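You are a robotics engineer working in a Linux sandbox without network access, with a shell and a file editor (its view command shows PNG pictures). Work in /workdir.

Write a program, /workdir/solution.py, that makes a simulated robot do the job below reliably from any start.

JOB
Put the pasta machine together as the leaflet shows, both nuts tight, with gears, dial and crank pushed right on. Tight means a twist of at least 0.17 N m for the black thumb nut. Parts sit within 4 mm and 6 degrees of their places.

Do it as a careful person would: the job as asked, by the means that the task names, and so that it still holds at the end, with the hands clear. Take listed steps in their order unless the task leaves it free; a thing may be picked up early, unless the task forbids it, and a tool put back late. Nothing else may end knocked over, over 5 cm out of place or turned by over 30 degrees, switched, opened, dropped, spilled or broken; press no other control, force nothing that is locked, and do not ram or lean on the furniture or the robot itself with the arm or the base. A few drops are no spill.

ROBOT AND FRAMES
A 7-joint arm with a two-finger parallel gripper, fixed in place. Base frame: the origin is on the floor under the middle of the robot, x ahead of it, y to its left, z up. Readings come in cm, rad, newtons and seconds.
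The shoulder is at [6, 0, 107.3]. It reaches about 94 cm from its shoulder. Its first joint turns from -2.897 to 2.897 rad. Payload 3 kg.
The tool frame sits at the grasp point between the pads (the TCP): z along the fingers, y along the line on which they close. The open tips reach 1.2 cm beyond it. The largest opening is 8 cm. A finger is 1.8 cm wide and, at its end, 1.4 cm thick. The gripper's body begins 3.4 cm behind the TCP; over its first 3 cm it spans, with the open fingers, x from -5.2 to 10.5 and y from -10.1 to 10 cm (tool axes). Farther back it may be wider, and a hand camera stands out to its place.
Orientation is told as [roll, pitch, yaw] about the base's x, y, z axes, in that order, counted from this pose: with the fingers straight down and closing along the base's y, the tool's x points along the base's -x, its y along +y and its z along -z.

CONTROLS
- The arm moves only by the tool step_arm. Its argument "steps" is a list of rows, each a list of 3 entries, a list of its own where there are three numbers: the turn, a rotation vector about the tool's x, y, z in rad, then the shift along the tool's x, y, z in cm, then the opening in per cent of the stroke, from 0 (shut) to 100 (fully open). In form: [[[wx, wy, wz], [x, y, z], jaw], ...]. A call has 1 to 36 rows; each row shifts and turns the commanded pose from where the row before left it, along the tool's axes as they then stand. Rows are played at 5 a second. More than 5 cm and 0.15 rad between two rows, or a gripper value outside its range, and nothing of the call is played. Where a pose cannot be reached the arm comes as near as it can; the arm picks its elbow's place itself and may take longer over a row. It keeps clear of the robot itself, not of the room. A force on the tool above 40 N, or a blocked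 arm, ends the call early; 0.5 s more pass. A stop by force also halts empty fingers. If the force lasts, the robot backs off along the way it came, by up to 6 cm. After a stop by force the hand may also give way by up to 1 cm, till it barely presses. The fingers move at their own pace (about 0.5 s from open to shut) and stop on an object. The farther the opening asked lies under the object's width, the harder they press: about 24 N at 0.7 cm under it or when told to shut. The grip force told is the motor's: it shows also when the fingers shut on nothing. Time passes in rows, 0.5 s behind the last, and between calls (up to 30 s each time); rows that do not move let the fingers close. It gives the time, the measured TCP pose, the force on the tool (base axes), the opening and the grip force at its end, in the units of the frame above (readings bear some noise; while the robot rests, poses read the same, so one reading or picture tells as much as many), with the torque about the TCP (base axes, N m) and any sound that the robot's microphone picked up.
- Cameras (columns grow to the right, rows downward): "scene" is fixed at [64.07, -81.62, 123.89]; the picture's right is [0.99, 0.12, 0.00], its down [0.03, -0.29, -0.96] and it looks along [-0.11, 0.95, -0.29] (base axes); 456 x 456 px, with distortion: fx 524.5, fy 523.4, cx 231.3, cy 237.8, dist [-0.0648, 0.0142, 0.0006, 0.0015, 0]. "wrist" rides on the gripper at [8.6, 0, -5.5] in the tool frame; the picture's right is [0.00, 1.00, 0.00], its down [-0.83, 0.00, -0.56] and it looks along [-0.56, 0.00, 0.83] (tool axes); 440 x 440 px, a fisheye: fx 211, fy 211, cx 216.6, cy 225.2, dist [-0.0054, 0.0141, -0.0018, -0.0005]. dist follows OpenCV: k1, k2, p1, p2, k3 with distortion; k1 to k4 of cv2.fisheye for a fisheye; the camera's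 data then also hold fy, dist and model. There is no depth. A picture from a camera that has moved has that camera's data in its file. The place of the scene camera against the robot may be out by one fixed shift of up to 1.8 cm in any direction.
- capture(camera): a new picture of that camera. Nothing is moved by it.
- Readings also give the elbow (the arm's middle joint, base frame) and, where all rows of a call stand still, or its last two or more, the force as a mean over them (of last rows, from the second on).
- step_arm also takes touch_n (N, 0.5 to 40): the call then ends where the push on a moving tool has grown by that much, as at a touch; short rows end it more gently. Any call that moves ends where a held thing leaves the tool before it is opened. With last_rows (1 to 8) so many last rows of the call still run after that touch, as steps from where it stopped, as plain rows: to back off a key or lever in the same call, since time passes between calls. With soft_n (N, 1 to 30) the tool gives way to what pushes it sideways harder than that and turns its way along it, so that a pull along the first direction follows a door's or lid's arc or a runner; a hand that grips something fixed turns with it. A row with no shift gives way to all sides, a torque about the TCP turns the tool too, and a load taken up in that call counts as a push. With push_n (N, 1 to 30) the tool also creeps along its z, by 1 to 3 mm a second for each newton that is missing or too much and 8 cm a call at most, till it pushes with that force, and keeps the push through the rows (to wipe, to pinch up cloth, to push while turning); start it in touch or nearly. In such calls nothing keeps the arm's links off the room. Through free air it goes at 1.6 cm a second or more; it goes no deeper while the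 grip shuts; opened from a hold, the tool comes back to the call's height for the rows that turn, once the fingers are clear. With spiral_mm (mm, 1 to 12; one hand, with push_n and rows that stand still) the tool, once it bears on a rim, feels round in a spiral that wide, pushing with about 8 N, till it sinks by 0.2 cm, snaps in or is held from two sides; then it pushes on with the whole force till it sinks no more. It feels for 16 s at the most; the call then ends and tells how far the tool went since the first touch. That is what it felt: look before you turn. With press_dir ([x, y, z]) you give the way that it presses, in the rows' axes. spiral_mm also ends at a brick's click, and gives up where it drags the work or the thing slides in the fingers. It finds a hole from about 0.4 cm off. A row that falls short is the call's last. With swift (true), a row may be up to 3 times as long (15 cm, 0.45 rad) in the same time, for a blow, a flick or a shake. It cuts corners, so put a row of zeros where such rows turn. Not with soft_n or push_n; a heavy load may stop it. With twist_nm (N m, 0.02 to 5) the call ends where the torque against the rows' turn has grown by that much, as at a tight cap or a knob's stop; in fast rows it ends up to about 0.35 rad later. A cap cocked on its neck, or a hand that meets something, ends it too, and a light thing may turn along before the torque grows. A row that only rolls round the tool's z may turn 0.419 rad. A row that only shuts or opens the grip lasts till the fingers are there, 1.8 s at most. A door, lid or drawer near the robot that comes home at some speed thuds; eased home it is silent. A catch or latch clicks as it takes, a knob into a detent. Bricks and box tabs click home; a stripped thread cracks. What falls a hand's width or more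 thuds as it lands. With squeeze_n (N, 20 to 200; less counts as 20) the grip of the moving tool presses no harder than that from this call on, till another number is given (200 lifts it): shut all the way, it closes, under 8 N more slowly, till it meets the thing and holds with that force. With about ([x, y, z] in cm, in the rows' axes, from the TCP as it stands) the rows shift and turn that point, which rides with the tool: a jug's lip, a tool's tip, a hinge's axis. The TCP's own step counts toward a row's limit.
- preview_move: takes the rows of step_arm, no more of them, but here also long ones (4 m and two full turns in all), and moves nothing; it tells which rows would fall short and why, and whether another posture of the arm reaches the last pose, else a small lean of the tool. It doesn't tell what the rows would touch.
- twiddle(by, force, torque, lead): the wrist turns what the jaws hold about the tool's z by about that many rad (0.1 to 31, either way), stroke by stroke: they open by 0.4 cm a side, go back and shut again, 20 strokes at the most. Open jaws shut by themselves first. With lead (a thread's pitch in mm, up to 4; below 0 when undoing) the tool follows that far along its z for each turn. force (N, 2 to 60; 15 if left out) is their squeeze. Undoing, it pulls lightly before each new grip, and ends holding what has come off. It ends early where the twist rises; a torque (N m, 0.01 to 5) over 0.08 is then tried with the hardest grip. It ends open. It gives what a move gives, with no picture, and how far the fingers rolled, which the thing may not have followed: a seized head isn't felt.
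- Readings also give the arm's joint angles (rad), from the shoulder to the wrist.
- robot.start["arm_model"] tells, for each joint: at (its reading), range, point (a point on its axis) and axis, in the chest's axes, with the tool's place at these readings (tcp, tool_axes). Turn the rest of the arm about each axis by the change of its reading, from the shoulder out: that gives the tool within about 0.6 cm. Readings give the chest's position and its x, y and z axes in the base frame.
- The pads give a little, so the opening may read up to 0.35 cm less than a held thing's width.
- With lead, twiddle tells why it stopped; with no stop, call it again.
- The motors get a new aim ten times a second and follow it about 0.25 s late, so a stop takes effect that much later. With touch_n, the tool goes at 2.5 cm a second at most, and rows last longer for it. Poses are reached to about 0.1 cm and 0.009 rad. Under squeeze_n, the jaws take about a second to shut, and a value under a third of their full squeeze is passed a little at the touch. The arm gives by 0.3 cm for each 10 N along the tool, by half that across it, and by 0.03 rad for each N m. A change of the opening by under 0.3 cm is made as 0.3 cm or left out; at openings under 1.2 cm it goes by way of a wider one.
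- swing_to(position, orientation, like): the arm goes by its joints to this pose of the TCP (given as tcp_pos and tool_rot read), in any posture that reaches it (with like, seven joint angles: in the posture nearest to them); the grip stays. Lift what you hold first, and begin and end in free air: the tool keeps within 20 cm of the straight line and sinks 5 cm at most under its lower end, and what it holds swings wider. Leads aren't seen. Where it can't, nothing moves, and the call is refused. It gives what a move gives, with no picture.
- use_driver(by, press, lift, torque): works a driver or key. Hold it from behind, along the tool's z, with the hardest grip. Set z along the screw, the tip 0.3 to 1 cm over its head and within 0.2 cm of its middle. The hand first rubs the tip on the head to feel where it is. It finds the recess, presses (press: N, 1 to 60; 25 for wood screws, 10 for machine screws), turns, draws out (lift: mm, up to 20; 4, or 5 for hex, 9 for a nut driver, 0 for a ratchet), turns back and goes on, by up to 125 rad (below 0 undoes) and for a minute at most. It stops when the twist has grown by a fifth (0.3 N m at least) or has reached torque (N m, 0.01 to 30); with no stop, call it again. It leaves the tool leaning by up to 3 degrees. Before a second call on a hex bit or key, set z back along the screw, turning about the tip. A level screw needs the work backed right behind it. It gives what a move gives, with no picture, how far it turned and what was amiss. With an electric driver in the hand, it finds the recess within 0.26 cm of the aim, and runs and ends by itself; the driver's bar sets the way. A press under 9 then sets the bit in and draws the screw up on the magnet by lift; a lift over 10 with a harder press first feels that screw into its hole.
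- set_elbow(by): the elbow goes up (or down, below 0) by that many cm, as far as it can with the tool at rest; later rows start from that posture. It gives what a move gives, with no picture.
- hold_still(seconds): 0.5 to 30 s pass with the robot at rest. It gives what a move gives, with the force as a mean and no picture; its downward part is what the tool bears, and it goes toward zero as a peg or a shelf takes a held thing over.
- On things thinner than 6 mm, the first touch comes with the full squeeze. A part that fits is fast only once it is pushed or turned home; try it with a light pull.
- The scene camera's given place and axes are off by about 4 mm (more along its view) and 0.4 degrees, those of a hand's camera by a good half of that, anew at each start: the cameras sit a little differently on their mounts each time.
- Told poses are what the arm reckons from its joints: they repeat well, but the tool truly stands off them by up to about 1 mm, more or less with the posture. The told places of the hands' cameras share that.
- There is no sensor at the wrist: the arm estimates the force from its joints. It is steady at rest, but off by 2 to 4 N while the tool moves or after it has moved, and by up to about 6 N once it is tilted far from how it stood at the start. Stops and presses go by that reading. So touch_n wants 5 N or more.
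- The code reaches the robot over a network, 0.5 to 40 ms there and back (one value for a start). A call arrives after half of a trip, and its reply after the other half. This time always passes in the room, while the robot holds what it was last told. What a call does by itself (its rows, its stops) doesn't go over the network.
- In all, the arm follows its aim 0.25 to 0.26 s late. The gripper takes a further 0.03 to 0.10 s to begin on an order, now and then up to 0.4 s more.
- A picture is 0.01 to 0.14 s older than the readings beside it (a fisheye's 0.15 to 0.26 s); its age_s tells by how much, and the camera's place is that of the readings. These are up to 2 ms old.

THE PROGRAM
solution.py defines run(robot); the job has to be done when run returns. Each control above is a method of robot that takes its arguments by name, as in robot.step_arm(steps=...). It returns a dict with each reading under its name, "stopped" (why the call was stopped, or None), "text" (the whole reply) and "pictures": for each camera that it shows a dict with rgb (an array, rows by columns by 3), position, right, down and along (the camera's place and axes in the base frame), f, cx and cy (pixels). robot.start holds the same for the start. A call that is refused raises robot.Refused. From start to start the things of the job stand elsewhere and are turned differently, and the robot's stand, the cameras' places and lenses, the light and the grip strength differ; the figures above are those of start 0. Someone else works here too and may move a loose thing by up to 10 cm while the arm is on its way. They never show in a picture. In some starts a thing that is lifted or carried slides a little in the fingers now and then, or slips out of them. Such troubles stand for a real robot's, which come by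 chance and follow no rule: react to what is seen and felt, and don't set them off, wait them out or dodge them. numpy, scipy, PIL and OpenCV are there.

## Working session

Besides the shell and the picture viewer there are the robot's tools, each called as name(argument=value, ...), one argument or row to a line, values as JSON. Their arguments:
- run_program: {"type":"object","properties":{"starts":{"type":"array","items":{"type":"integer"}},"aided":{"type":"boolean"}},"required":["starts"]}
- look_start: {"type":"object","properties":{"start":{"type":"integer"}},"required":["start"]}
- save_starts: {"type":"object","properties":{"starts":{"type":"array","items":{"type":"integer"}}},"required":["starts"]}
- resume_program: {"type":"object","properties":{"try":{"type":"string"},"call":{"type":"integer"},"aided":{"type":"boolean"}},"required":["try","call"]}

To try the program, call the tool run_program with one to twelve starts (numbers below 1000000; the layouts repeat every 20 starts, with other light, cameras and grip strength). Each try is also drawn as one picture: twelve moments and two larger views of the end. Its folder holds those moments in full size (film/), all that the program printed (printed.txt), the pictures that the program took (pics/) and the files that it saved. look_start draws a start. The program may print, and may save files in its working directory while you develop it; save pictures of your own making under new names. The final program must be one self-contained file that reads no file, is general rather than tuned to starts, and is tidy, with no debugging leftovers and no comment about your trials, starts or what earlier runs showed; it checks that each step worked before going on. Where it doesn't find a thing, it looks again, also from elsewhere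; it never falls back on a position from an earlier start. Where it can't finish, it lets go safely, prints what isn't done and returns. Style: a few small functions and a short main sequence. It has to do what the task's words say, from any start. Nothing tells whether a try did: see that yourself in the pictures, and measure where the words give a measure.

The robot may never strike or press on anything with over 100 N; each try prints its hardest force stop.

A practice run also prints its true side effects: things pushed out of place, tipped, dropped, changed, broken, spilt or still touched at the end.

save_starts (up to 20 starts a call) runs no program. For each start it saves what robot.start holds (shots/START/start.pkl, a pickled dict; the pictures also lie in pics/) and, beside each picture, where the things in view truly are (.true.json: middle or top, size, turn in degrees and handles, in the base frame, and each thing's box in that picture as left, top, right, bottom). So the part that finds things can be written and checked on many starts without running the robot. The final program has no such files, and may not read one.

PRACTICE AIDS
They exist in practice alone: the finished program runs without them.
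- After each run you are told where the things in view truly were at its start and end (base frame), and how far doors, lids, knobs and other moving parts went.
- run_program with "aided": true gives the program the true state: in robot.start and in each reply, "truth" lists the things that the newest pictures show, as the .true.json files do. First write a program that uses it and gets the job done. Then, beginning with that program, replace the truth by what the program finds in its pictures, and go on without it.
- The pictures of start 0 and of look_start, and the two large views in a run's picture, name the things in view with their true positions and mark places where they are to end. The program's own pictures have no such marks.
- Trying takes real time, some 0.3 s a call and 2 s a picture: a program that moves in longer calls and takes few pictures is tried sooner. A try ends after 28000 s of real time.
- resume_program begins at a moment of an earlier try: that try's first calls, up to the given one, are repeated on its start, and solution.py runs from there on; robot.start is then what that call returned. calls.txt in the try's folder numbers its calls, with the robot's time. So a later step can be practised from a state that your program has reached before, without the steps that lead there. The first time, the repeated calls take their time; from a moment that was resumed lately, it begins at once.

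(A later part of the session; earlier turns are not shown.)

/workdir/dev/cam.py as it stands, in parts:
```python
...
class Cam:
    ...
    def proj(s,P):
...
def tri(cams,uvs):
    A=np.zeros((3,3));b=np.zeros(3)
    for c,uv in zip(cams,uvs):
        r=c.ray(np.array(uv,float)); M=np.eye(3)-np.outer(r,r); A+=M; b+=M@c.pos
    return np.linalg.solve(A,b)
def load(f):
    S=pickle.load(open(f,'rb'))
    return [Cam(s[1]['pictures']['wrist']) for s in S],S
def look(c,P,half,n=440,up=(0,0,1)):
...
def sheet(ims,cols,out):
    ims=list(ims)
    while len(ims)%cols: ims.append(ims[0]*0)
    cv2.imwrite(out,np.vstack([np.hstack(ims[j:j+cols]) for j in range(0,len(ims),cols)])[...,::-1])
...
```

View /workdir/v/a.png

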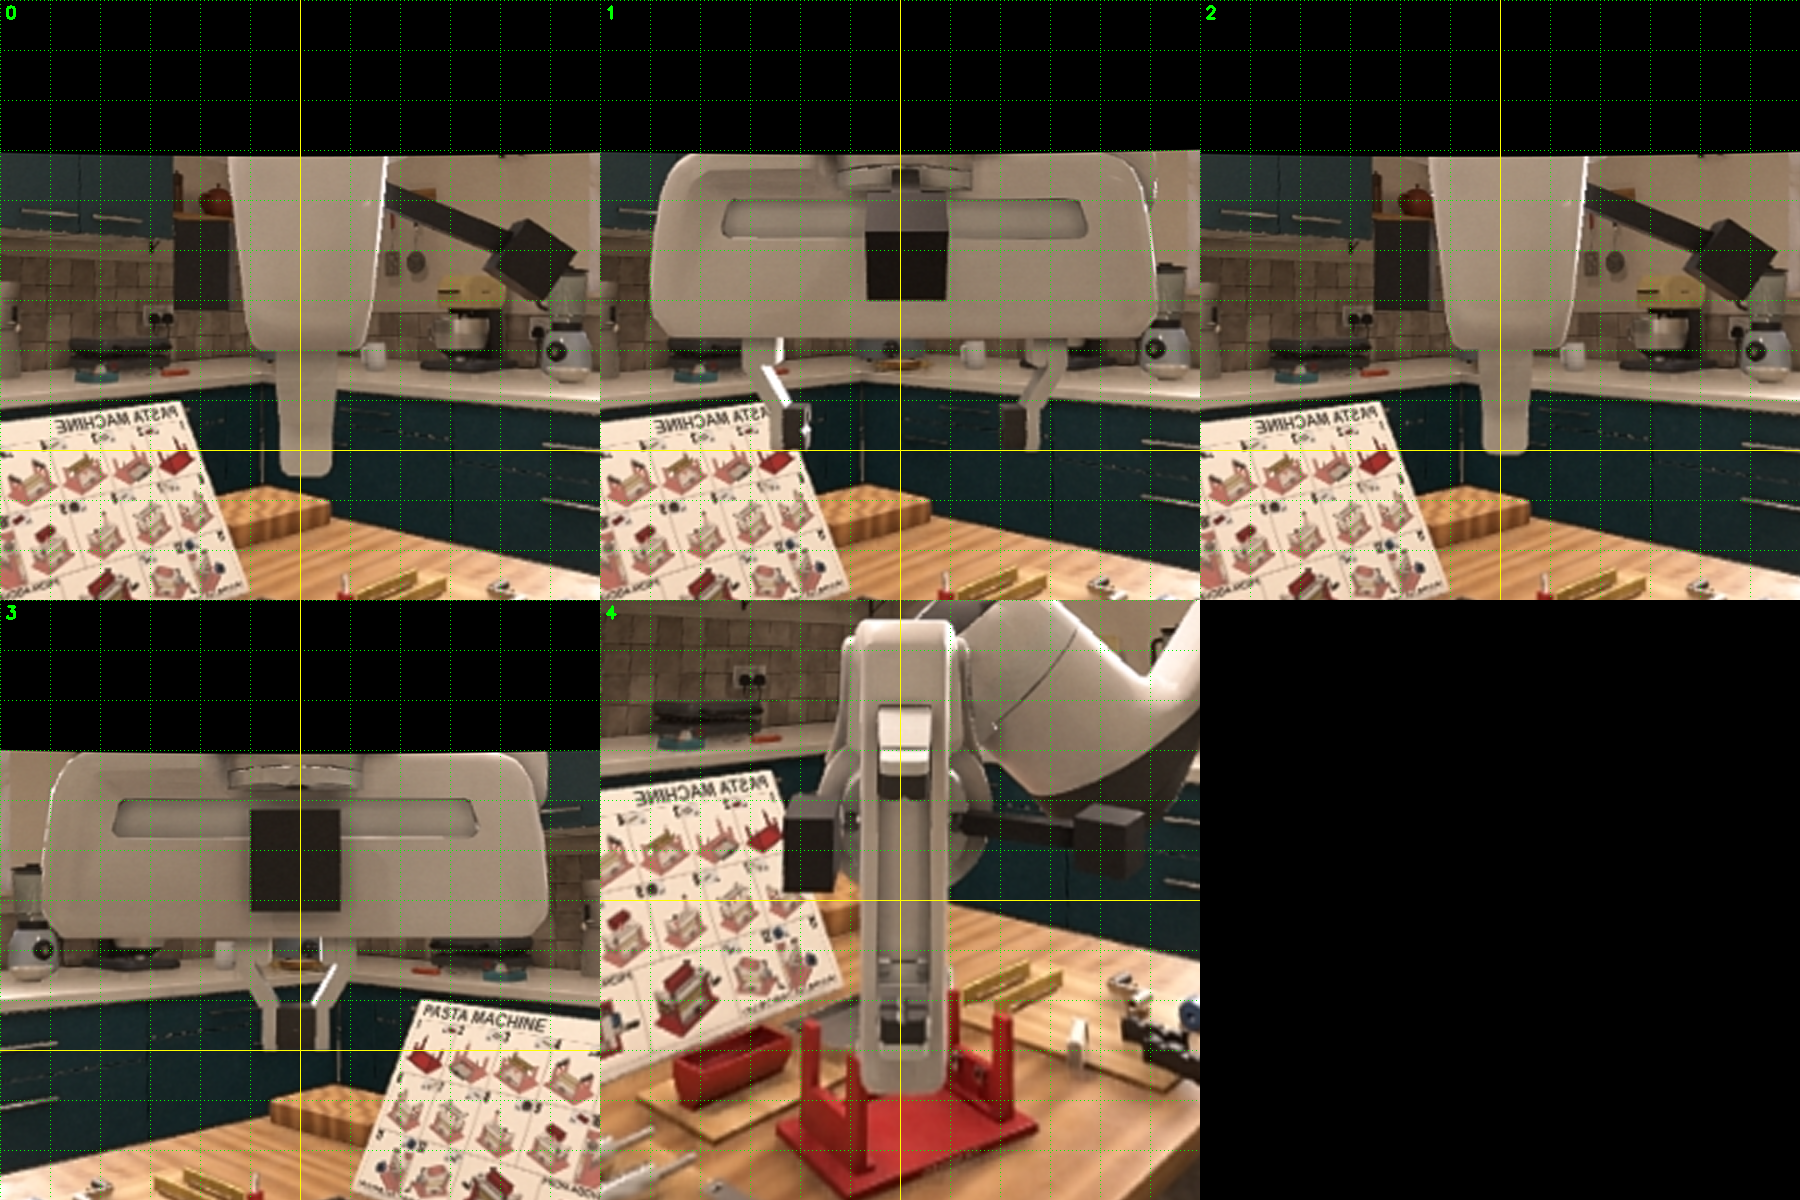

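```bash
cd /workdir/dev
cat > geo.py <<'EOF'
import numpy as np, cv2
from scipy.spatial import ConvexHull
from scipy.spatial.transform import Rotation

X, Y, Z = np.eye(3)


def turn(vector):
    return Rotation.from_rotvec(vector).as_matrix()


def pose(place=(0, 0, 0), rotation=np.eye(3)):
    matrix = np.eye(4)
    matrix[:3, :3], matrix[:3, 3] = rotation, place
    return matrix


def apply(matrix, points):
    return np.asarray(points) @ matrix[:3, :3].T + matrix[:3, 3]


def unit(vectors):
    return vectors / (np.linalg.norm(vectors, axis=-1, keepdims=True) + 1e-12)

inv = np.linalg.inv

def box(x, y, z):
    """Corners of a box; each span is a pair, or a half width about zero."""
    spans = [s if np.ndim(s) else (-s, s) for s in (x, y, z)]
    return np.stack(np.meshgrid(*spans), -1).reshape(-1, 3).astype(float)


def rod(axis, span, radius, at=(0, 0, 0), sides=28):
    """Corners of a cylinder along a coordinate axis."""
    angle = np.arange(sides) * 2 * np.pi / sides
    ring = radius * (np.outer(np.cos(angle), np.roll(axis, 1)) + np.outer(np.sin(angle), np.roll(axis, 2)))
    return np.vstack([ring + axis * end + at for end in span])


def mirrored(corners, *axes):
    pieces = [corners]
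    for axis in axes:
        pieces += [piece * (1 - 2 * axis) for piece in pieces]
    return pieces


class Solid:
    """A union of convex pieces, with points sampled along its edges."""

    def __init__(self, pieces, spacing=0.25, counts=None):
        self.pieces = pieces
        hulls = [ConvexHull(piece) for piece in pieces]
        planes = [np.unique(hull.equations.round(6) + 0.0, axis=0) for hull in hulls]
        self.planes = np.vstack(planes)
        self.first = np.cumsum([0] + [len(p) for p in planes[:-1]])
        rows = []
        for hull in hulls:
            for i, others in enumerate(hull.neighbors):
                for k, j in enumerate(others):
                    one, two = hull.equations[[i, j], :3]
                    if i < j and one @ two < 0.9999:
                        a, b = hull.points[np.delete(hull.simplices[i], k)]
                        count = max(1, round(np.linalg.norm(b - a) / spacing))
                        rows += [[a + (b - a) * (n + 0.5) / count, unit(b - a), one, two] for n in range(count)]
        point, _, one, two = np.array(rows).transpose(1, 0, 2)
        buried = (self.depth(point + 0.02 * one - 0.01 * two) > 0) | (self.depth(point + 0.02 * two - 0.01 * one) > 0)
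        self.edges = np.array(rows)[~buried].transpose(1, 0, 2)

    def depth(self, points):
        """How deep points lie inside (negative: outside)."""
        height = points @ self.planes[:, :3].T + self.planes[:, 3]
        return -np.maximum.reduceat(height, self.first, axis=1).min(1)

    def hides(self, eye, points):
        """Which points are hidden from the eye."""
        start = self.planes[:, :3] @ eye + self.planes[:, 3] + 0.01
        slope = (points - eye) @ self.planes[:, :3].T + 1e-12
        cross = -start / slope
        enter = np.maximum.reduceat(np.where(slope < 0, cross, 0), self.first, axis=1)
        leave = np.minimum.reduceat(np.where(slope > 0, cross, 1), self.first, axis=1)
        return (enter < leave).any(1)

    def outline(self, eye):
        """Visible edge points, their directions, and which of them bound a face that turns away."""
        point, tangent, one, two = self.edges
        front_one, front_two = (((eye - point) * normal).sum(1) > 0 for normal in (one, two))
        keep = np.where((one * two).sum(1) > 0.9, front_one ^ front_two, front_one | front_two)
        keep[keep] = ~self.hides(eye, point[keep])
        return point[keep], tangent[keep], unit(one + two)[keep], (front_one ^ front_two)[keep]
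EOF
cat > ov.py <<'EOF'
from cam import *
from geo import *
def overlay(c,items,P,half,n=600,col=(0,255,0)):
    im,fw=look(c,P,half,n); im=np.ascontiguousarray(im)
    for solid,T in items:
        p=solid.outline(apply(inv(T),c.pos))[0]
        W=apply(T,p)
        for u,v in fw(W):
            if 0<=u<n and 0<=v<n: cv2.circle(im,(int(round(u*16)),int(round(v*16))),14,col,-1,cv2.LINE_AA,4)
    return im
EOF
python3 -c "
from ov import *
C,S=load('../runs/004_start14/shots.pkl')
T=pose([44,-.6,74.5],turn(Z*np.radians(-101)))
def t(*a):
    cams=[C[i] for i,_,_ in a]; off={15:(0,0),16:(880,0),17:(0,880),19:(880,880)}
    uv=[((u-off[i][0]+.5)/2-.5,(v-off[i][1]+.5)/2-.5) for i,u,v in a]
    P=tri(cams,uv); print(apply(inv(T),P).round(2),[np.round(c.proj(P)-w,1) for c,w in zip(cams,uv)])
t((15,498,254),(16,1630,292),(19,1167,1148))
t((15,117,288),(16,1246,254),(17,310,1330),(19,1217,1446))
t((15,450,630),(16,1643,594),(19,1480,1317))
t((16,1271,431),(17,294,1449),(19,1227,1584))
t((16,1300,598),(17,527,1412),(19,1378,1551))
t((15,441,415),(16,1704,432),(19,1129,1288))
t((17,358,1330),(19,1262,1480),(15,117,376))
t((17,387,1292),(19,1279,1456),(15,143,385))
t((17,473,1293),(19,1342,1456),(15,164,446))
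"
```

```text
[-9.79 -6.2   1.43] [array([ 0.1, -0.8]), array([ 1.7, -1.4]), array([3.3, 0.9])]
[ 9.95 -6.35  1.75] [array([-2.9, -1.3]), array([-0. , -2.4]), array([ 1.2, -6.7]), array([2.4, 3.1])]
[-7.53  4.21 12.2 ] [array([-2. , -2.3]), array([ 2. , -1.1]), array([5.1, 1.4])]
[ 7.79 -4.1  12.43] [array([ 2.8, -6.2]), array([0.1, 0.3]), array([2.1, 1.7])]
[ 7.36  3.18 11.08] [array([ 1.6, -7.4]), array([ 5. , -1.6]), array([0.2, 4.7])]
[-7.4  -3.75 11.17] [array([ 3.4, -5.8]), array([ 8.7, -5. ]), array([18.5,  8. ])]
[ 7.52 -2.9   5.91] [array([ 1.6, -4.6]), array([0.7, 1.1]), array([-2.9, -1.3])]
[ 6.65 -1.88  4.83] [array([ 0.2, -1.5]), array([1. , 1.4]), array([ 0. , -1.5])]
[6.8  1.7  4.68] [array([ 0.5, -1.2]), array([0.6, 1. ]), array([-0.2, -1.1])]
```

```bash
cd /workdir/dev; cat > fit0.py <<'EOF'
from ov import *
import copy
def nudge(T,d): return T@pose(d[:3],turn(d[3:]))
def told(c): 
    U,_,V=np.linalg.svd(c.A.T); return pose(c.pos,U@V)
def withD(c,D):
    e=copy.copy(c); M=told(c)@D; e.pos=M[:3,3]; e.A=M[:3,:3].T; return e
HAND=Solid([box(1.9,10.2,(-10,-3.3))]+mirrored(box(1.05,(3.85,5.6),(-.8,1.35)),Y)+mirrored(box(1.2,(4.3,6.8),(-3.4,-.8)),Y),spacing=5)
def edges(c,W,Wt,reach,sig):
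    uv=c.proj(W); t=unit(c.proj(W+.05*Wt)-uv); n=t[:,::-1]*[1,-1]
    s=np.arange(-reach-1,reach+1.01,.5)
    img=c.rgb.astype(np.float32); prof=0
    for k in (-1,0,1):
        m=(uv[:,None]+s[None,:,None]*n[:,None]+k*t[:,None]).astype(np.float32)
        prof=prof+cv2.remap(img,m[...,0],m[...,1],cv2.INTER_CUBIC)/3
    g=np.linalg.norm(prof[:,2:]-prof[:,:-2],axis=2); s=s[1:-1]
    a,b,d=g[:,:-2],g[:,1:-1],g[:,2:]; s=s[1:-1]
    sc=np.where((b>=a)&(b>d),np.sqrt(b),0)*np.exp(-.5*(s/sig)**2)
    i=sc.argmax(1); r=np.arange(len(i)); a,b,d=a[r,i],b[r,i],d[r,i]
    off=s[i]+.25*(a-d)/np.minimum(a-2*b+d,-1e-6)
    w=np.where(sc.max(1)>0,b*b/(b*b+12**2),0)
    w*=np.linalg.norm(uv-c.c,axis=1)<222
    w*=(uv.min(1)>4)&(uv.max(1)<435)
    return uv+np.clip(off,-reach,reach)[:,None]*n,n,w
def dimfit(cams,tools,build,dims,T,D,freeD=True,freedims=(),sched=(10,8,6,4,3,2,2,1.5,1.5),spacing=.25,pervw=0,freeT=range(6),occl=()):
    dims=dict(dims); E=[np.eye(4) for _ in cams]
    for reach in sched:
        sol=Solid(build(dims),spacing)
        # derivative of edge points with dims: via barycentric weights on piece vertices
        V=np.vstack(sol.pieces); dV=[(np.vstack(build({**dims,k:dims[k]+1e-3}))-V)/1e-3 for k in freedims]
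        J=[];R=[];Wt=[];st=[]
        for vi,(c0,tool) in enumerate(zip(cams,tools)):
            c=withD(c0,D@E[vi]); p,t,nn,sil=sol.outline(apply(inv(T),c.pos))
            W=apply(T,p); k=~HAND.hides(apply(inv(tool),c.pos),apply(inv(tool),W))
            for so,To in occl: k&=~so.hides(apply(inv(To),c.pos),apply(inv(To),W))
            p,t,W=p[k],t[k],W[k]
            tg,n,w=edges(c,W,t@T[:3,:3].T,int(np.ceil(reach*1.5)),reach*.7)
            uv=c.proj(W); r=((tg-uv)*n).sum(1); w=w/(1+(r/(.4*reach))**2)**2
            cols=[]
            for j in range(6): cols.append(((c.proj(apply(nudge(T,np.eye(6)[j]*1e-4),p))-uv)*n).sum(1)/1e-4*(j in freeT))
            dc=[((withD(c0,nudge(D@E[vi],np.eye(6)[j]*1e-4)).proj(W)-uv)*n).sum(1)/1e-4 for j in range(6)]
            cols+=[x*freeD for x in dc]
            if freedims:
                dd=V[None]-p[:,None]; al=(dd*t[:,None]).sum(2); on=np.linalg.norm(dd-al[...,None]*t[:,None],axis=2)<1e-4
                ia=np.where(on&(al>0),al,1e9).argmin(1); ib=np.where(on&(al<0),-al,1e9).argmin(1)
                for x in dV: cols.append(((c.proj(apply(T,p+1e-3*(x[ia]+x[ib])/2))-uv)*n).sum(1)/1e-3)
            if pervw:
                for vj in range(len(cams)): cols+=[x*(vi==vj) for x in dc[:3]]
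            J.append(np.array(cols).T);R.append(r);Wt.append(w); st.append(np.sqrt((w*r*r).sum()/w.sum()).round(2))
        J=np.vstack(J);R=np.concatenate(R);Wt=np.concatenate(Wt)
        H=J.T@(J*Wt[:,None]); g=J.T@(Wt*R); lam=np.ones(len(g))*1.; nd=12+len(freedims); lam[12:nd]=300 if reach>2 else 50
        if pervw:
            lam[nd:]=pervw; g[nd:]-=pervw*np.concatenate([e[:3,3] for e in E])
        d=np.linalg.solve(H+np.diag(lam),g)
        T=nudge(T,d[:6]); D=nudge(D,d[6:12])
        for k,x in zip(freedims,d[12:]): dims[k]+=x
        if pervw: E=[e@pose(x) for e,x in zip(E,d[nd:].reshape(-1,3))]
    print('rms',np.array(st),'meanw',Wt.mean().round(2))
    if pervw: print('per view',np.array([e[:3,3] for e in E]).round(2).tolist())
    print({k:round(float(v),2) for k,v in dims.items()})
    print('T',T[:3,3].round(2),Rotation.from_matrix(T[:3,:3]).as_euler('xyz',degrees=True).round(2),'D',D[:3,3].round(3),Rotation.from_matrix(D[:3,:3]).as_rotvec().round(4))
    return dims,T,D
EOF
cat > f1.py <<'EOF'
from fit0 import *
C,S=load('../runs/004_start14/shots.pkl'); idx=[15,16,17,19,20]
cams=[C[i] for i in idx]; tools=[pose(S[i][2],S[i][3]) for i in idx]
def frame(d):
    P=[box(d['bx'],d['by'],(d['b0'],d['bz']))]
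    P+=mirrored(box((d['x0'],d['x1']),d['y1'],(d['bz'],d['wz'])),X)
    P+=mirrored(box((d['x0'],d['x1']),(d['y0'],d['y1']),(d['wz'],d['pz'])),X,Y)
    P+=[rod(Z,(d['pz'],d['sz']),d['sr'],(s*d['sx'],-s*d['sy'],0),16) for s in(1,-1)]
    return P
d=dict(bx=10,by=6.5,b0=0,bz=1.2,x0=7.2,x1=8.2,y0=3,y1=5,wz=5.5,pz=10.2,sz=12.2,sr=.3,sx=7.7,sy=4.2)
T=pose([44,-.6,74.5],turn(Z*np.radians(-101)));D=np.eye(4)
d,T,D=dimfit(cams,tools,frame,d,T,D,sched=(12,10,8,6))
d,T,D=dimfit(cams,tools,frame,d,T,D,freedims=[k for k in d if k!='bz'],sched=(8,6,6,4,4,3,2,2,1.5,1.5))
pickle.dump((d,T,D),open('f1.pkl','wb'))
sol=Solid(frame(d),.3)
sheet([overlay(withD(c,D),[(sol,T)],apply(T,[0,0,6]),13,880) for c in cams[1:5:1]],2,'../v/a.png')
EOF
time python3 f1.py
```

```text
rms [1.05 1.12 0.9  0.91 0.91] meanw 0.6
{'bx': 10.0, 'by': 6.5, 'b0': 0.0, 'bz': 1.2, 'x0': 7.2, 'x1': 8.2, 'y0': 3.0, 'y1': 5.0, 'wz': 5.5, 'pz': 10.2, 'sz': 12.2, 'sr': 0.3, 'sx': 7.7, 'sy': 4.2}
T [44.14 -0.53 71.39] [ 3.6000e-01  8.0000e-02 -1.0069e+02] D [ 0.154 -1.811  2.412] [ 0.0062  0.0062 -0.0035]
rms [0.25 0.27 0.25 0.3  0.25] meanw 0.54
{'bx': 10.06, 'by': 6.51, 'b0': 0.92, 'bz': 1.2, 'x0': 7.34, 'x1': 8.32, 'y0': 3.08, 'y1': 4.99, 'wz': 5.13, 'pz': 10.19, 'sz': 12.2, 'sr': 0.23, 'sx': 7.76, 'sy': 4.16}
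T [44.12 -0.51 77.92] [ 2.5000e-01 -7.0000e-02 -1.0064e+02] D [ 0.22   1.631 -2.994] [-0.0011  0.0032 -0.0043]
real	0m2.038s
user	0m2.969s
sys	0m0.180s
```

View /workdir/v/a.png

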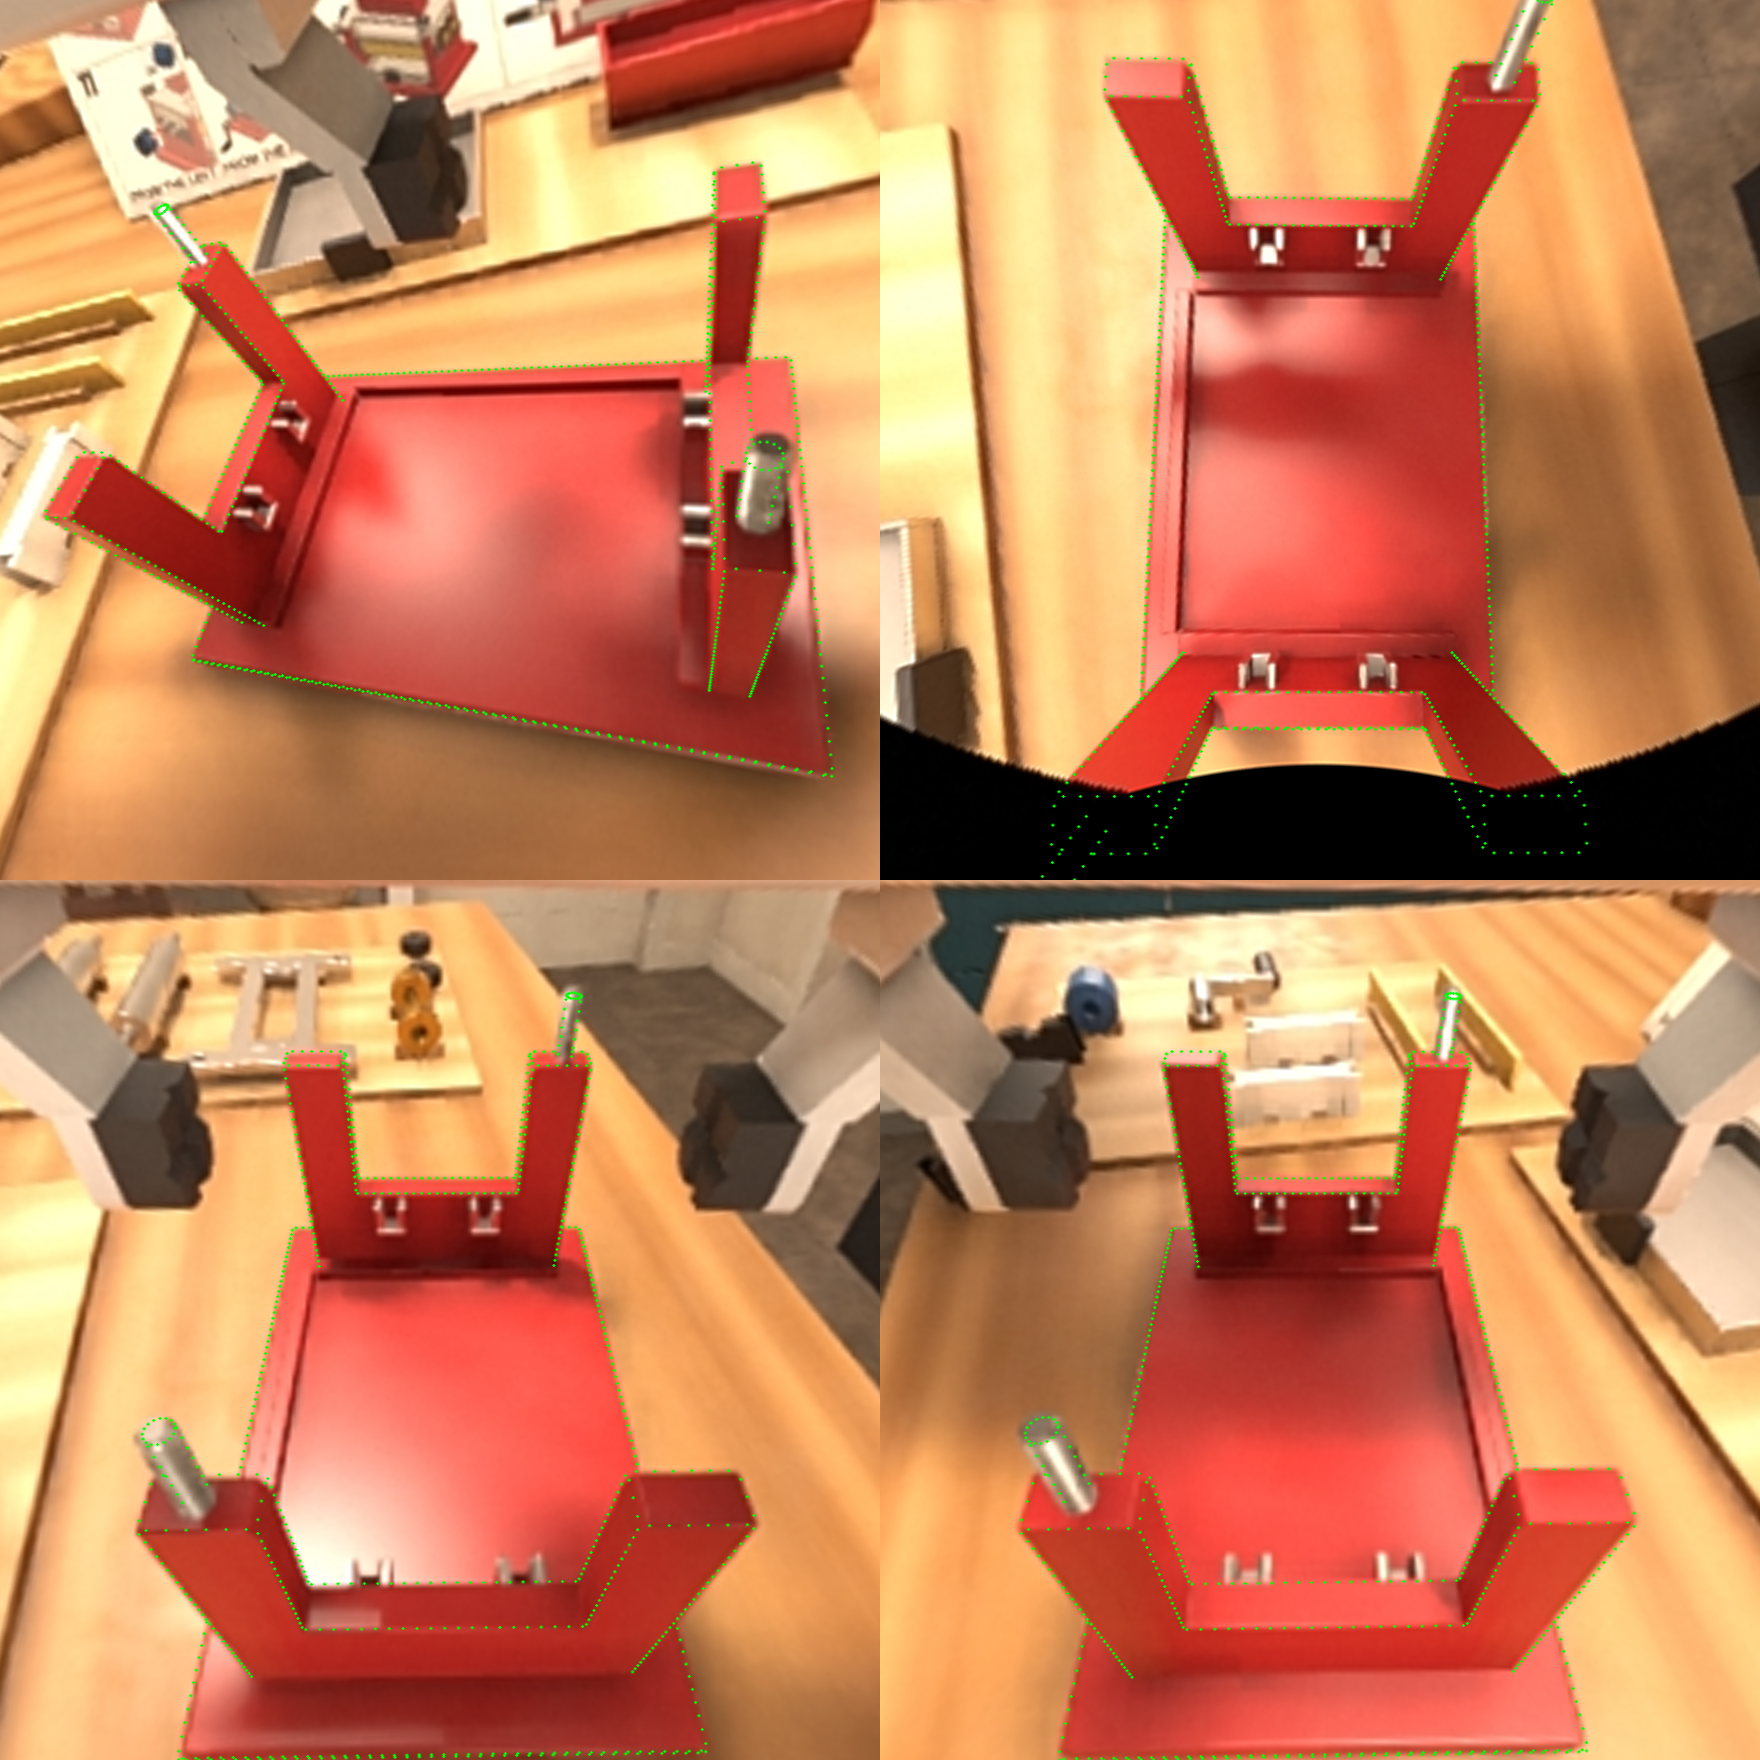

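```bash
cd /workdir/dev; cat > arm1.py <<'EOF'
import numpy as np, cv2, pickle
from scipy.spatial.transform import Rotation
X, Y, Z = np.eye(3)
inv=np.linalg.inv
def turn(vector): return Rotation.from_rotvec(vector).as_matrix()
def rotvec(R): return Rotation.from_matrix(R).as_rotvec()
def pose(place=(0, 0, 0), rotation=np.eye(3)):
    matrix = np.eye(4); matrix[:3, :3], matrix[:3, 3] = rotation, place
    return matrix
def apply(matrix, points): return np.asarray(points) @ matrix[:3, :3].T + matrix[:3, 3]
def unit(v): return v / (np.linalg.norm(v, axis=-1, keepdims=True) + 1e-12)
DOWN=np.diag([-1.,1,-1]); SHOULDER=np.array([6,0,107.3])
def split(T):
    x,y,z=T[:3,3]-SHOULDER; az=np.arctan2(y,x)
    ax=np.cross(-Z,T[:3,2]); lean=unit(ax)*np.arccos(np.clip(-T[2,2],-1,1))
    F=turn(-lean)@T[:3,:3]@DOWN; yaw=np.arctan2(F[1,0],F[0,0])
    return np.r_[np.hypot(x,y),az,z,(yaw-az+2.356)%(2*np.pi)-2.356,turn(-az*Z)@lean]
def join(s):
    r,az,z,yaw=s[:4]; A=turn(az*Z)
    return pose(SHOULDER+A@[r,0,z],A@turn(s[4:])@turn(yaw*Z)@DOWN)
LOG=open('log.txt','w')
def log(*a): print(*a,file=LOG,flush=True)
class Arm:
    def __init__(s,robot):
        s.r=robot; s.read(robot.start); s.aim=s.tool.copy(); s.jaw=s.width; s.shots=[]
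    def read(s,d):
        s.d=d; s.tool=pose(d['tcp_pos'],Rotation.from_euler('xyz',d['tool_rot']).as_matrix()@DOWN); s.width=d['width']; s.force=np.array(d['contact_force']); return d
    def play(s,path,**k):
        for i in range(0,len(path),36):
            rows=[]
            for T in path[i:i+36]:
                e=inv(s.aim)@T; rows.append([rotvec(e[:3,:3]).tolist(),e[:3,3].tolist(),float(np.clip(s.jaw/.08,0,100))]); s.aim=T
            d=s.read(s.r.step_arm(steps=rows,**k))
            err=s.tool[:3,3]-s.aim[:3,3]
            log('mv',s.tool[:3,3],'err',err.round(2),rotvec(s.tool[:3,:3]@s.aim[:3,:3].T).round(3),'F',s.force,'w',s.width,d['grasp_force'],d['stopped'] or '')
            if d['stopped'] or np.linalg.norm(err)>.6: s.aim=s.tool.copy(); return False
        return True
    def line(s,T,step=3,rest=0,**k):
        A=s.aim; w=rotvec(A[:3,:3].T@T[:3,:3]); dp=T[:3,3]-A[:3,3]
        n=int(max(1,np.ceil(np.linalg.norm(dp)/step),np.ceil(np.linalg.norm(w)/.14)))
        return s.play([pose(A[:3,3]+dp*i/n,A[:3,:3]@turn(w*i/n)) for i in range(1,n+1)]+[T]*rest,**k)
    def arc(s,T,rest=0):
        a,b=split(s.aim),split(T); d=b-a
        n=int(1+max(np.linalg.norm([d[0],d[1]*max(a[0],b[0]),d[2]])/4.5,(abs(d[1]+d[3])+np.linalg.norm(d[4:])+abs(d[1])*max(np.linalg.norm(a[4:]),np.linalg.norm(b[4:])))/.14))
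        return s.play([join(a+d*i/n) for i in range(1,n+1)]+[T]*rest)
    def travel(s,T,h=97):
        if s.aim[2,3]<h: s.line(pose(Z*(h-s.aim[2,3]))@s.aim)
        s.arc(pose(Z*max(0,h-T[2,3]))@T); s.line(T,rest=2)
    def snap(s,name,camera='wrist'):
        d=s.r.capture(camera=camera); s.shots.append((name,d,s.tool[:3,3].copy(),s.tool[:3,:3].copy(),s.d)); return d
    def save(s): pickle.dump(s.shots,open('shots.pkl','wb'))
def truth(d,n,k=0): return [t for t in d['truth'] if t['name']==n][k]
EOF
cd ..; cat dev/arm1.py > solution.py; cat >> solution.py <<'EOF'
def run(robot):
    a=Arm(robot); f=truth(robot.start,'pasta machine frame')
    F=pose(np.array(f['centre'])-6.1*Z,turn(Z*np.radians(f['yaw'])))
    def view(name,P,yaw,elev,dist,pitch=0,roll=0,zmin=88):
        yaw,elev=np.radians([yaw,elev])
        cam=np.array(P)+turn(yaw*Z)@np.array([-np.cos(elev),0,np.sin(elev)])*dist
        R=turn(yaw*Z)@turn(pitch*Y)@turn(roll*X)@DOWN
        T=F@pose(cam-R@[8.6,0,-5.5],R)
        low=apply(T,[[0,5,1.3],[0,-5,1.3],[11,0,-4.5],[-5.2,0,-4.5],[0,10,-3.4],[0,-10,-3.4]])[:,2].min()
        T[2,3]+=max(0,zmin-low)
        if not -1.9<split(T)[3]<3.45: return
        a.travel(T,98); a.snap(name)
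    for yaw in (0,90,180,270):
        view('v',[0,0,5],yaw,62,19)
        view('t',[0,0,5],yaw,85,19,pitch=.5)
        view('u',[0,0,5],yaw,35,21,pitch=-.45)
    view('clip',[7,0,4.5],0,60,9); view('clip',[-7,0,4.5],180,60,9)
    view('clip',[7,0,4.5],0,85,9,pitch=.3)
    view('post',[7.8,0,10],0,30,10,pitch=-.4);view('post',[-7.8,0,10],180,30,10,pitch=-.4)
    view('post',[7.8,4,10],90,40,8,pitch=-.2);view('post',[-7.8,4,10],90,40,8,pitch=-.2)
    view('front',[0,0,1],90,20,24,pitch=-.6,zmin=80)
    for x in (-34,0,32):
        view('survey',[x,8,0],90,65,34)
    a.save()
EOF
```

```text
(no output)
```

run_program(
  starts=[17],
  aided=true,
)

```text
start 17: the program ran to its end; ended at 134 s after 90 calls; force stops 0; side effects: none; picture: runs/008_start17/film.png
truly, at the start (base frame, cm): pasta machine frame middle [36.2, 40.7, 80.6], turned -44.0 degrees; lower bearing middle [2.6, 65.8, 76.5], turned -102.0 degrees; upper bearing middle [18.7, 63.8, 76.5], turned -40.0 degrees; roller wiper middle [22.3, 71.2, 76.4], turned -40.0 degrees; pasta roller middle [66.1, 24.2, 76.9], turned -137.0 degrees; brass gear middle [48.1, 18.4, 76.9], turned 128.0 degrees; lower bearing middle [13.7, 53.4, 76.5], turned 177.0 degrees; upper bearing middle [24.8, 60.6, 76.5], turned 41.0 degrees; roller wiper middle [25.5, 75.0, 76.4], turned -40.0 degrees; pasta roller middle [70.7, 28.2, 76.9], turned -137.0 degrees; brass gear middle [52.0, 13.8, 76.9], turned 128.0 degrees; thickness dial middle [6.0, 60.1, 77.2], turned 137.0 degrees; pasta crank middle [10.5, 68.6, 76.9], turned -130.0 degrees; roller cover middle [58.4, 20.2, 76.4], turned -49.0 degrees; feed hopper middle [56.2, 47.7, 77.2], turned -45.0 degrees; flour catcher middle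 [44.5, 59.4, 76.6], turned -45.0 degrees
truly, at the end (base frame, cm): pasta machine frame middle [36.2, 40.7, 80.6], turned -44.0 degrees; lower bearing middle [2.6, 65.8, 76.5], turned -102.0 degrees; upper bearing middle [18.7, 63.8, 76.5], turned -40.0 degrees; roller wiper middle [22.3, 71.2, 76.4], turned -40.0 degrees; pasta roller middle [66.1, 24.2, 76.9], turned -137.0 degrees; brass gear middle [48.1, 18.4, 76.9], turned 128.0 degrees; lower bearing middle [13.7, 53.4, 76.5], turned 177.0 degrees; upper bearing middle [24.8, 60.6, 76.5], turned 41.0 degrees; roller wiper middle [25.5, 75.0, 76.4], turned -40.0 degrees; pasta roller middle [70.7, 28.2, 76.9], turned -137.0 degrees; brass gear middle [52.0, 13.8, 76.9], turned 128.0 degrees; thickness dial middle [6.0, 60.1, 77.2], turned 137.0 degrees; pasta crank middle [10.5, 68.6, 76.9], turned -130.0 degrees; roller cover middle [58.4, 20.2, 76.4], turned -49.0 degrees; feed hopper middle [56.2, 47.7, 77.2], turned -45.0 degrees; flour catcher middle [44.5, 59.4, 76.6], turned -45.0 degrees
```

```bash
cd /workdir/dev; awk '{ if (NR%9==0) print }' ../runs/008*/log.txt | cut -c1-130; cat > f2.py <<'EOF'
from fit0 import *
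C,S=load('../runs/008_start17/shots.pkl'); print([(i,s[0]) for i,s in enumerate(S)])
for i in (0,3,7): print((inv(pose(S[i][2],S[i][3]))@told(C[i])).round(4)[:3].tolist())
idx=[i for i,s in enumerate(S) if s[0]!='survey']
cams=[C[i] for i in idx]; tools=[pose(S[i][2],S[i][3]) for i in idx]
def frame(d):
    P=[box(d['bx'],d['by'],(d['b0'],d['bz']))]
    P+=mirrored(box((d['x0'],d['x1']),d['y1'],(d['bz'],d['wz'])),X)
    P+=mirrored(np.vstack([box((d['x0'],d['x1']),(d['y0'],d['y1']),(d['wz'],d['cz'])),box((d['x0'],d['x1']),(d['y2'],d['y1']),(d['cz'],d['pz']))]),X,Y)
    P+=[rod(Z,(d['pz'],d['sz']),d['sr'],(s*d['sx'],-s*d['sy'],0),16) for s in(1,-1)]
    P+=mirrored(box((d['rx'],d['x0']),(d['ry0'],d['ry2']),(d['bz'],d['rz'])),X)+[box(d['rx'],(d['ry1'],d['ry2']),(d['bz'],d['rz2']))]
    P+=mirrored(box((d['cx'],d['x0']),(d['c0'],d['c1']),(d['cz0'],d['cz1'])),X,Y)+mirrored(box((d['cx'],d['x0']),(d['c2'],d['c3']),(d['cz0'],d['cz1'])),X,Y)
    return P
d=dict(bx=10,by=6.5,b0=0.1,bz=1.2,x0=7.3,x1=8.3,y0=3.08,y2=3.25,cz=9.9,y1=5,wz=5.13,pz=10.2,sz=12.2,sr=.3,sx=7.8,sy=4.2,rx=6.5,ry0=-5,ry1=5.2,ry2=5.7,rz=1.6,rz2=1.6,cx=6.7,c0=1.3,c1=1.5,c2=2.1,c3=2.3,cz0=3.6,cz1=4.8)
T=pose([36.2,40.7,74.5],turn(Z*np.radians(-44)));D=np.eye(4)
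d,T,D=dimfit(cams,tools,frame,d,T,D,sched=(12,10,8,6,4))
d,T,D=dimfit(cams,tools,frame,d,T,D,freedims=[k for k in d if k!='pz'],sched=(4,4,3,3,2,2,1.5,1.5))
dimfit(cams,tools,frame,d,T,D,freedims=[k for k in d if k!='pz'],sched=(2,2,1.5,1.5),pervw=3000)
pickle.dump((d,T,D),open('f2.pkl','wb'))
sol=Solid(frame(d),.25)
n=len(cams)
sheet([overlay(withD(cams[i],D),[(sol,T)],apply(T,P),h,580) for i,P,h in [(n-8,[7,0,4],3.5),(n-6,[7,0,4],3.5),(n-5,[7.8,3,10],3),(n-3,[7.8,4,10],3),(n-1,[0,0,4],12),(3,[0,0,2],11)]],3,'../v/a.png')
EOF
time python3 f2.py
```

```text
mv [31.16 45.65 98.01] err [0.04 0.04 0.01] [0.004 0.    0.001] F [ 0.4 -0.5 -0.1] w 8.0 0.0 
mv [31.27 35.62 98.  ] err [-0.02  0.    0.  ] [0.001 0.001 0.003] F [-1.9 -1.  -0.6] w 8.0 0.0 
mv [41.29 35.8  98.02] err [0.01 0.01 0.02] [ 0.002 -0.003  0.004] F [-0.1 -3.6 -2.3] w 8.0 0.0 
mv [41.2  45.9  97.99] err [ 0.09  0.12 -0.01] [-0.008  0.008 -0.002] F [-0.7 -0.6 -1.8] w 8.0 0.1 
mv [45.47 31.82 89.23] err [ 0.06  0.02 -0.01] [-0.01   0.009 -0.001] F [-1.7 -0.9 -0.3] w 8.0 0.0 
mv [47.01 40.61 89.14] err [ 0.06  0.01 -0.13] [-0.011  0.007 -0.004] F [-1.  -3.1 -0.2] w 8.0 0.1 
mv [13.43 66.09 99.71] err [ 0.14  0.17 -0.1 ] [-0.005  0.008 -0.004] F [-1.  -2.8  0.8] w 8.0 0.1 
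[(0, 'v'), (1, 't'), (2, 'u'), (3, 'v'), (4, 't'), (5, 'u'), (6, 'v'), (7, 't'), (8, 'u'), (9, 'v'), (10, 't'), (11, 'u'), (12, 'clip'), (13, 'clip'), (14, 'clip'), (15, 'post'), (16, 'post'), (17, 'post'), (18, 'post'), (19, 'front'), (20, 'survey'), (21, 'survey'), (22, 'survey')]
[[-0.0003, -0.827, -0.5622, 8.5019], [1.0, 0.0001, -0.0007, -0.0472], [0.0006, -0.5622, 0.827, -5.52]]
[[0.001, -0.8272, -0.5619, 8.559], [1.0, 0.0011, 0.0002, -0.0812], [0.0005, -0.5619, 0.8272, -5.5]]
[[0.0002, -0.8267, -0.5626, 8.6692], [1.0, -0.0004, 0.0009, 0.0299], [-0.001, -0.5626, 0.8267, -5.4454]]
rms [0.59 0.6  0.62 0.69 0.61 0.66 0.53 0.62 0.62 0.59 0.59 0.58 0.54 0.57
 0.56 0.56 0.56 0.65 0.6  0.7 ] meanw 0.49
{'bx': 10.0, 'by': 6.5, 'b0': 0.1, 'bz': 1.2, 'x0': 7.3, 'x1': 8.3, 'y0': 3.08, 'y2': 3.25, 'cz': 9.9, 'y1': 5.0, 'wz': 5.13, 'pz': 10.2, 'sz': 12.2, 'sr': 0.3, 'sx': 7.8, 'sy': 4.2, 'rx': 6.5, 'ry0': -5.0, 'ry1': 5.2, 'ry2': 5.7, 'rz': 1.6, 'rz2': 1.6, 'cx': 6.7, 'c0': 1.3, 'c1': 1.5, 'c2': 2.1, 'c3': 2.3, 'cz0': 3.6, 'cz1': 4.8}
T [36.26 40.67 74.36] [  0.06   0.07 -43.51] D [-0.09  -0.083  0.237] [-0.0023  0.007   0.0018]
rms [0.32 0.25 0.3  0.3  0.26 0.3  0.27 0.28 0.29 0.28 0.27 0.27 0.25 0.25
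 0.25 0.25 0.24 0.32 0.29 0.32] meanw 0.38
{'bx': 9.97, 'by': 6.47, 'b0': 0.11, 'bz': 1.32, 'x0': 7.32, 'x1': 8.28, 'y0': 3.07, 'y2': 3.2, 'cz': 9.9, 'y1': 4.96, 'wz': 5.18, 'pz': 10.2, 'sz': 12.29, 'sr': 0.3, 'sx': 7.81, 'sy': 4.1, 'rx': 6.46, 'ry0': -5.03, 'ry1': 5.22, 'ry2': 5.67, 'rz': 1.51, 'rz2': 1.7, 'cx': 6.63, 'c0': 1.25, 'c1': 1.5, 'c2': 2.1, 'c3': 2.37, 'cz0': 3.79, 'cz1': 4.93}
T [36.27 40.66 74.31] [ 1.000e-02 -4.000e-02 -4.354e+01] D [-0.076 -0.086  0.296] [-0.0023  0.0062  0.0017]
rms [0.29 0.24 0.27 0.29 0.26 0.3  0.26 0.26 0.28 0.26 0.25 0.27 0.24 0.24
 0.24 0.25 0.22 0.3  0.26 0.3 ] meanw 0.4
per view [[0.03, -0.02, -0.0], [0.01, -0.01, 0.0], [0.0, 0.02, 0.0], [0.01, -0.01, -0.0], [0.0, -0.01, 0.01], [-0.01, 0.01, -0.0], [0.0, -0.01, -0.01], [-0.01, 0.02, 0.01], [0.01, -0.01, -0.0], [0.01, 0.01, -0.0], [-0.02, 0.0, -0.01], [-0.0, 0.0, 0.01], [0.01, 0.01, -0.0], [-0.0, 0.01, 0.01], [-0.01, -0.0, -0.01], [0.0, -0.01, 0.0], [-0.0, -0.02, 0.0], [-0.01, 0.01, 0.01], [-0.01, -0.01, -0.01], [-0.02, 0.01, 0.0]]
{'bx': 9.98, 'by': 6.47, 'b0': 0.12, 'bz': 1.33, 'x0': 7.32, 'x1': 8.28, 'y0': 3.07, 'y2': 3.19, 'cz': 9.88, 'y1': 4.96, 'wz': 5.18, 'pz': 10.2, 'sz': 12.29, 'sr': 0.3, 'sx': 7.8, 'sy': 4.1, 'rx': 6.47, 'ry0': -5.02, 'ry1': 5.22, 'ry2': 5.67, 'rz': 1.5, 'rz2': 1.71, 'cx': 6.62, 'c0': 1.24, 'c1': 1.5, 'c2': 2.09, 'c3': 2.37, 'cz0': 3.81, 'cz1': 4.95}
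T [36.27 40.66 74.31] [ 1.000e-02 -2.000e-02 -4.354e+01] D [-0.075 -0.088  0.298] [-0.0025  0.0062  0.0017]
real	0m10.546s
user	0m19.374s
sys	0m0.500s
```

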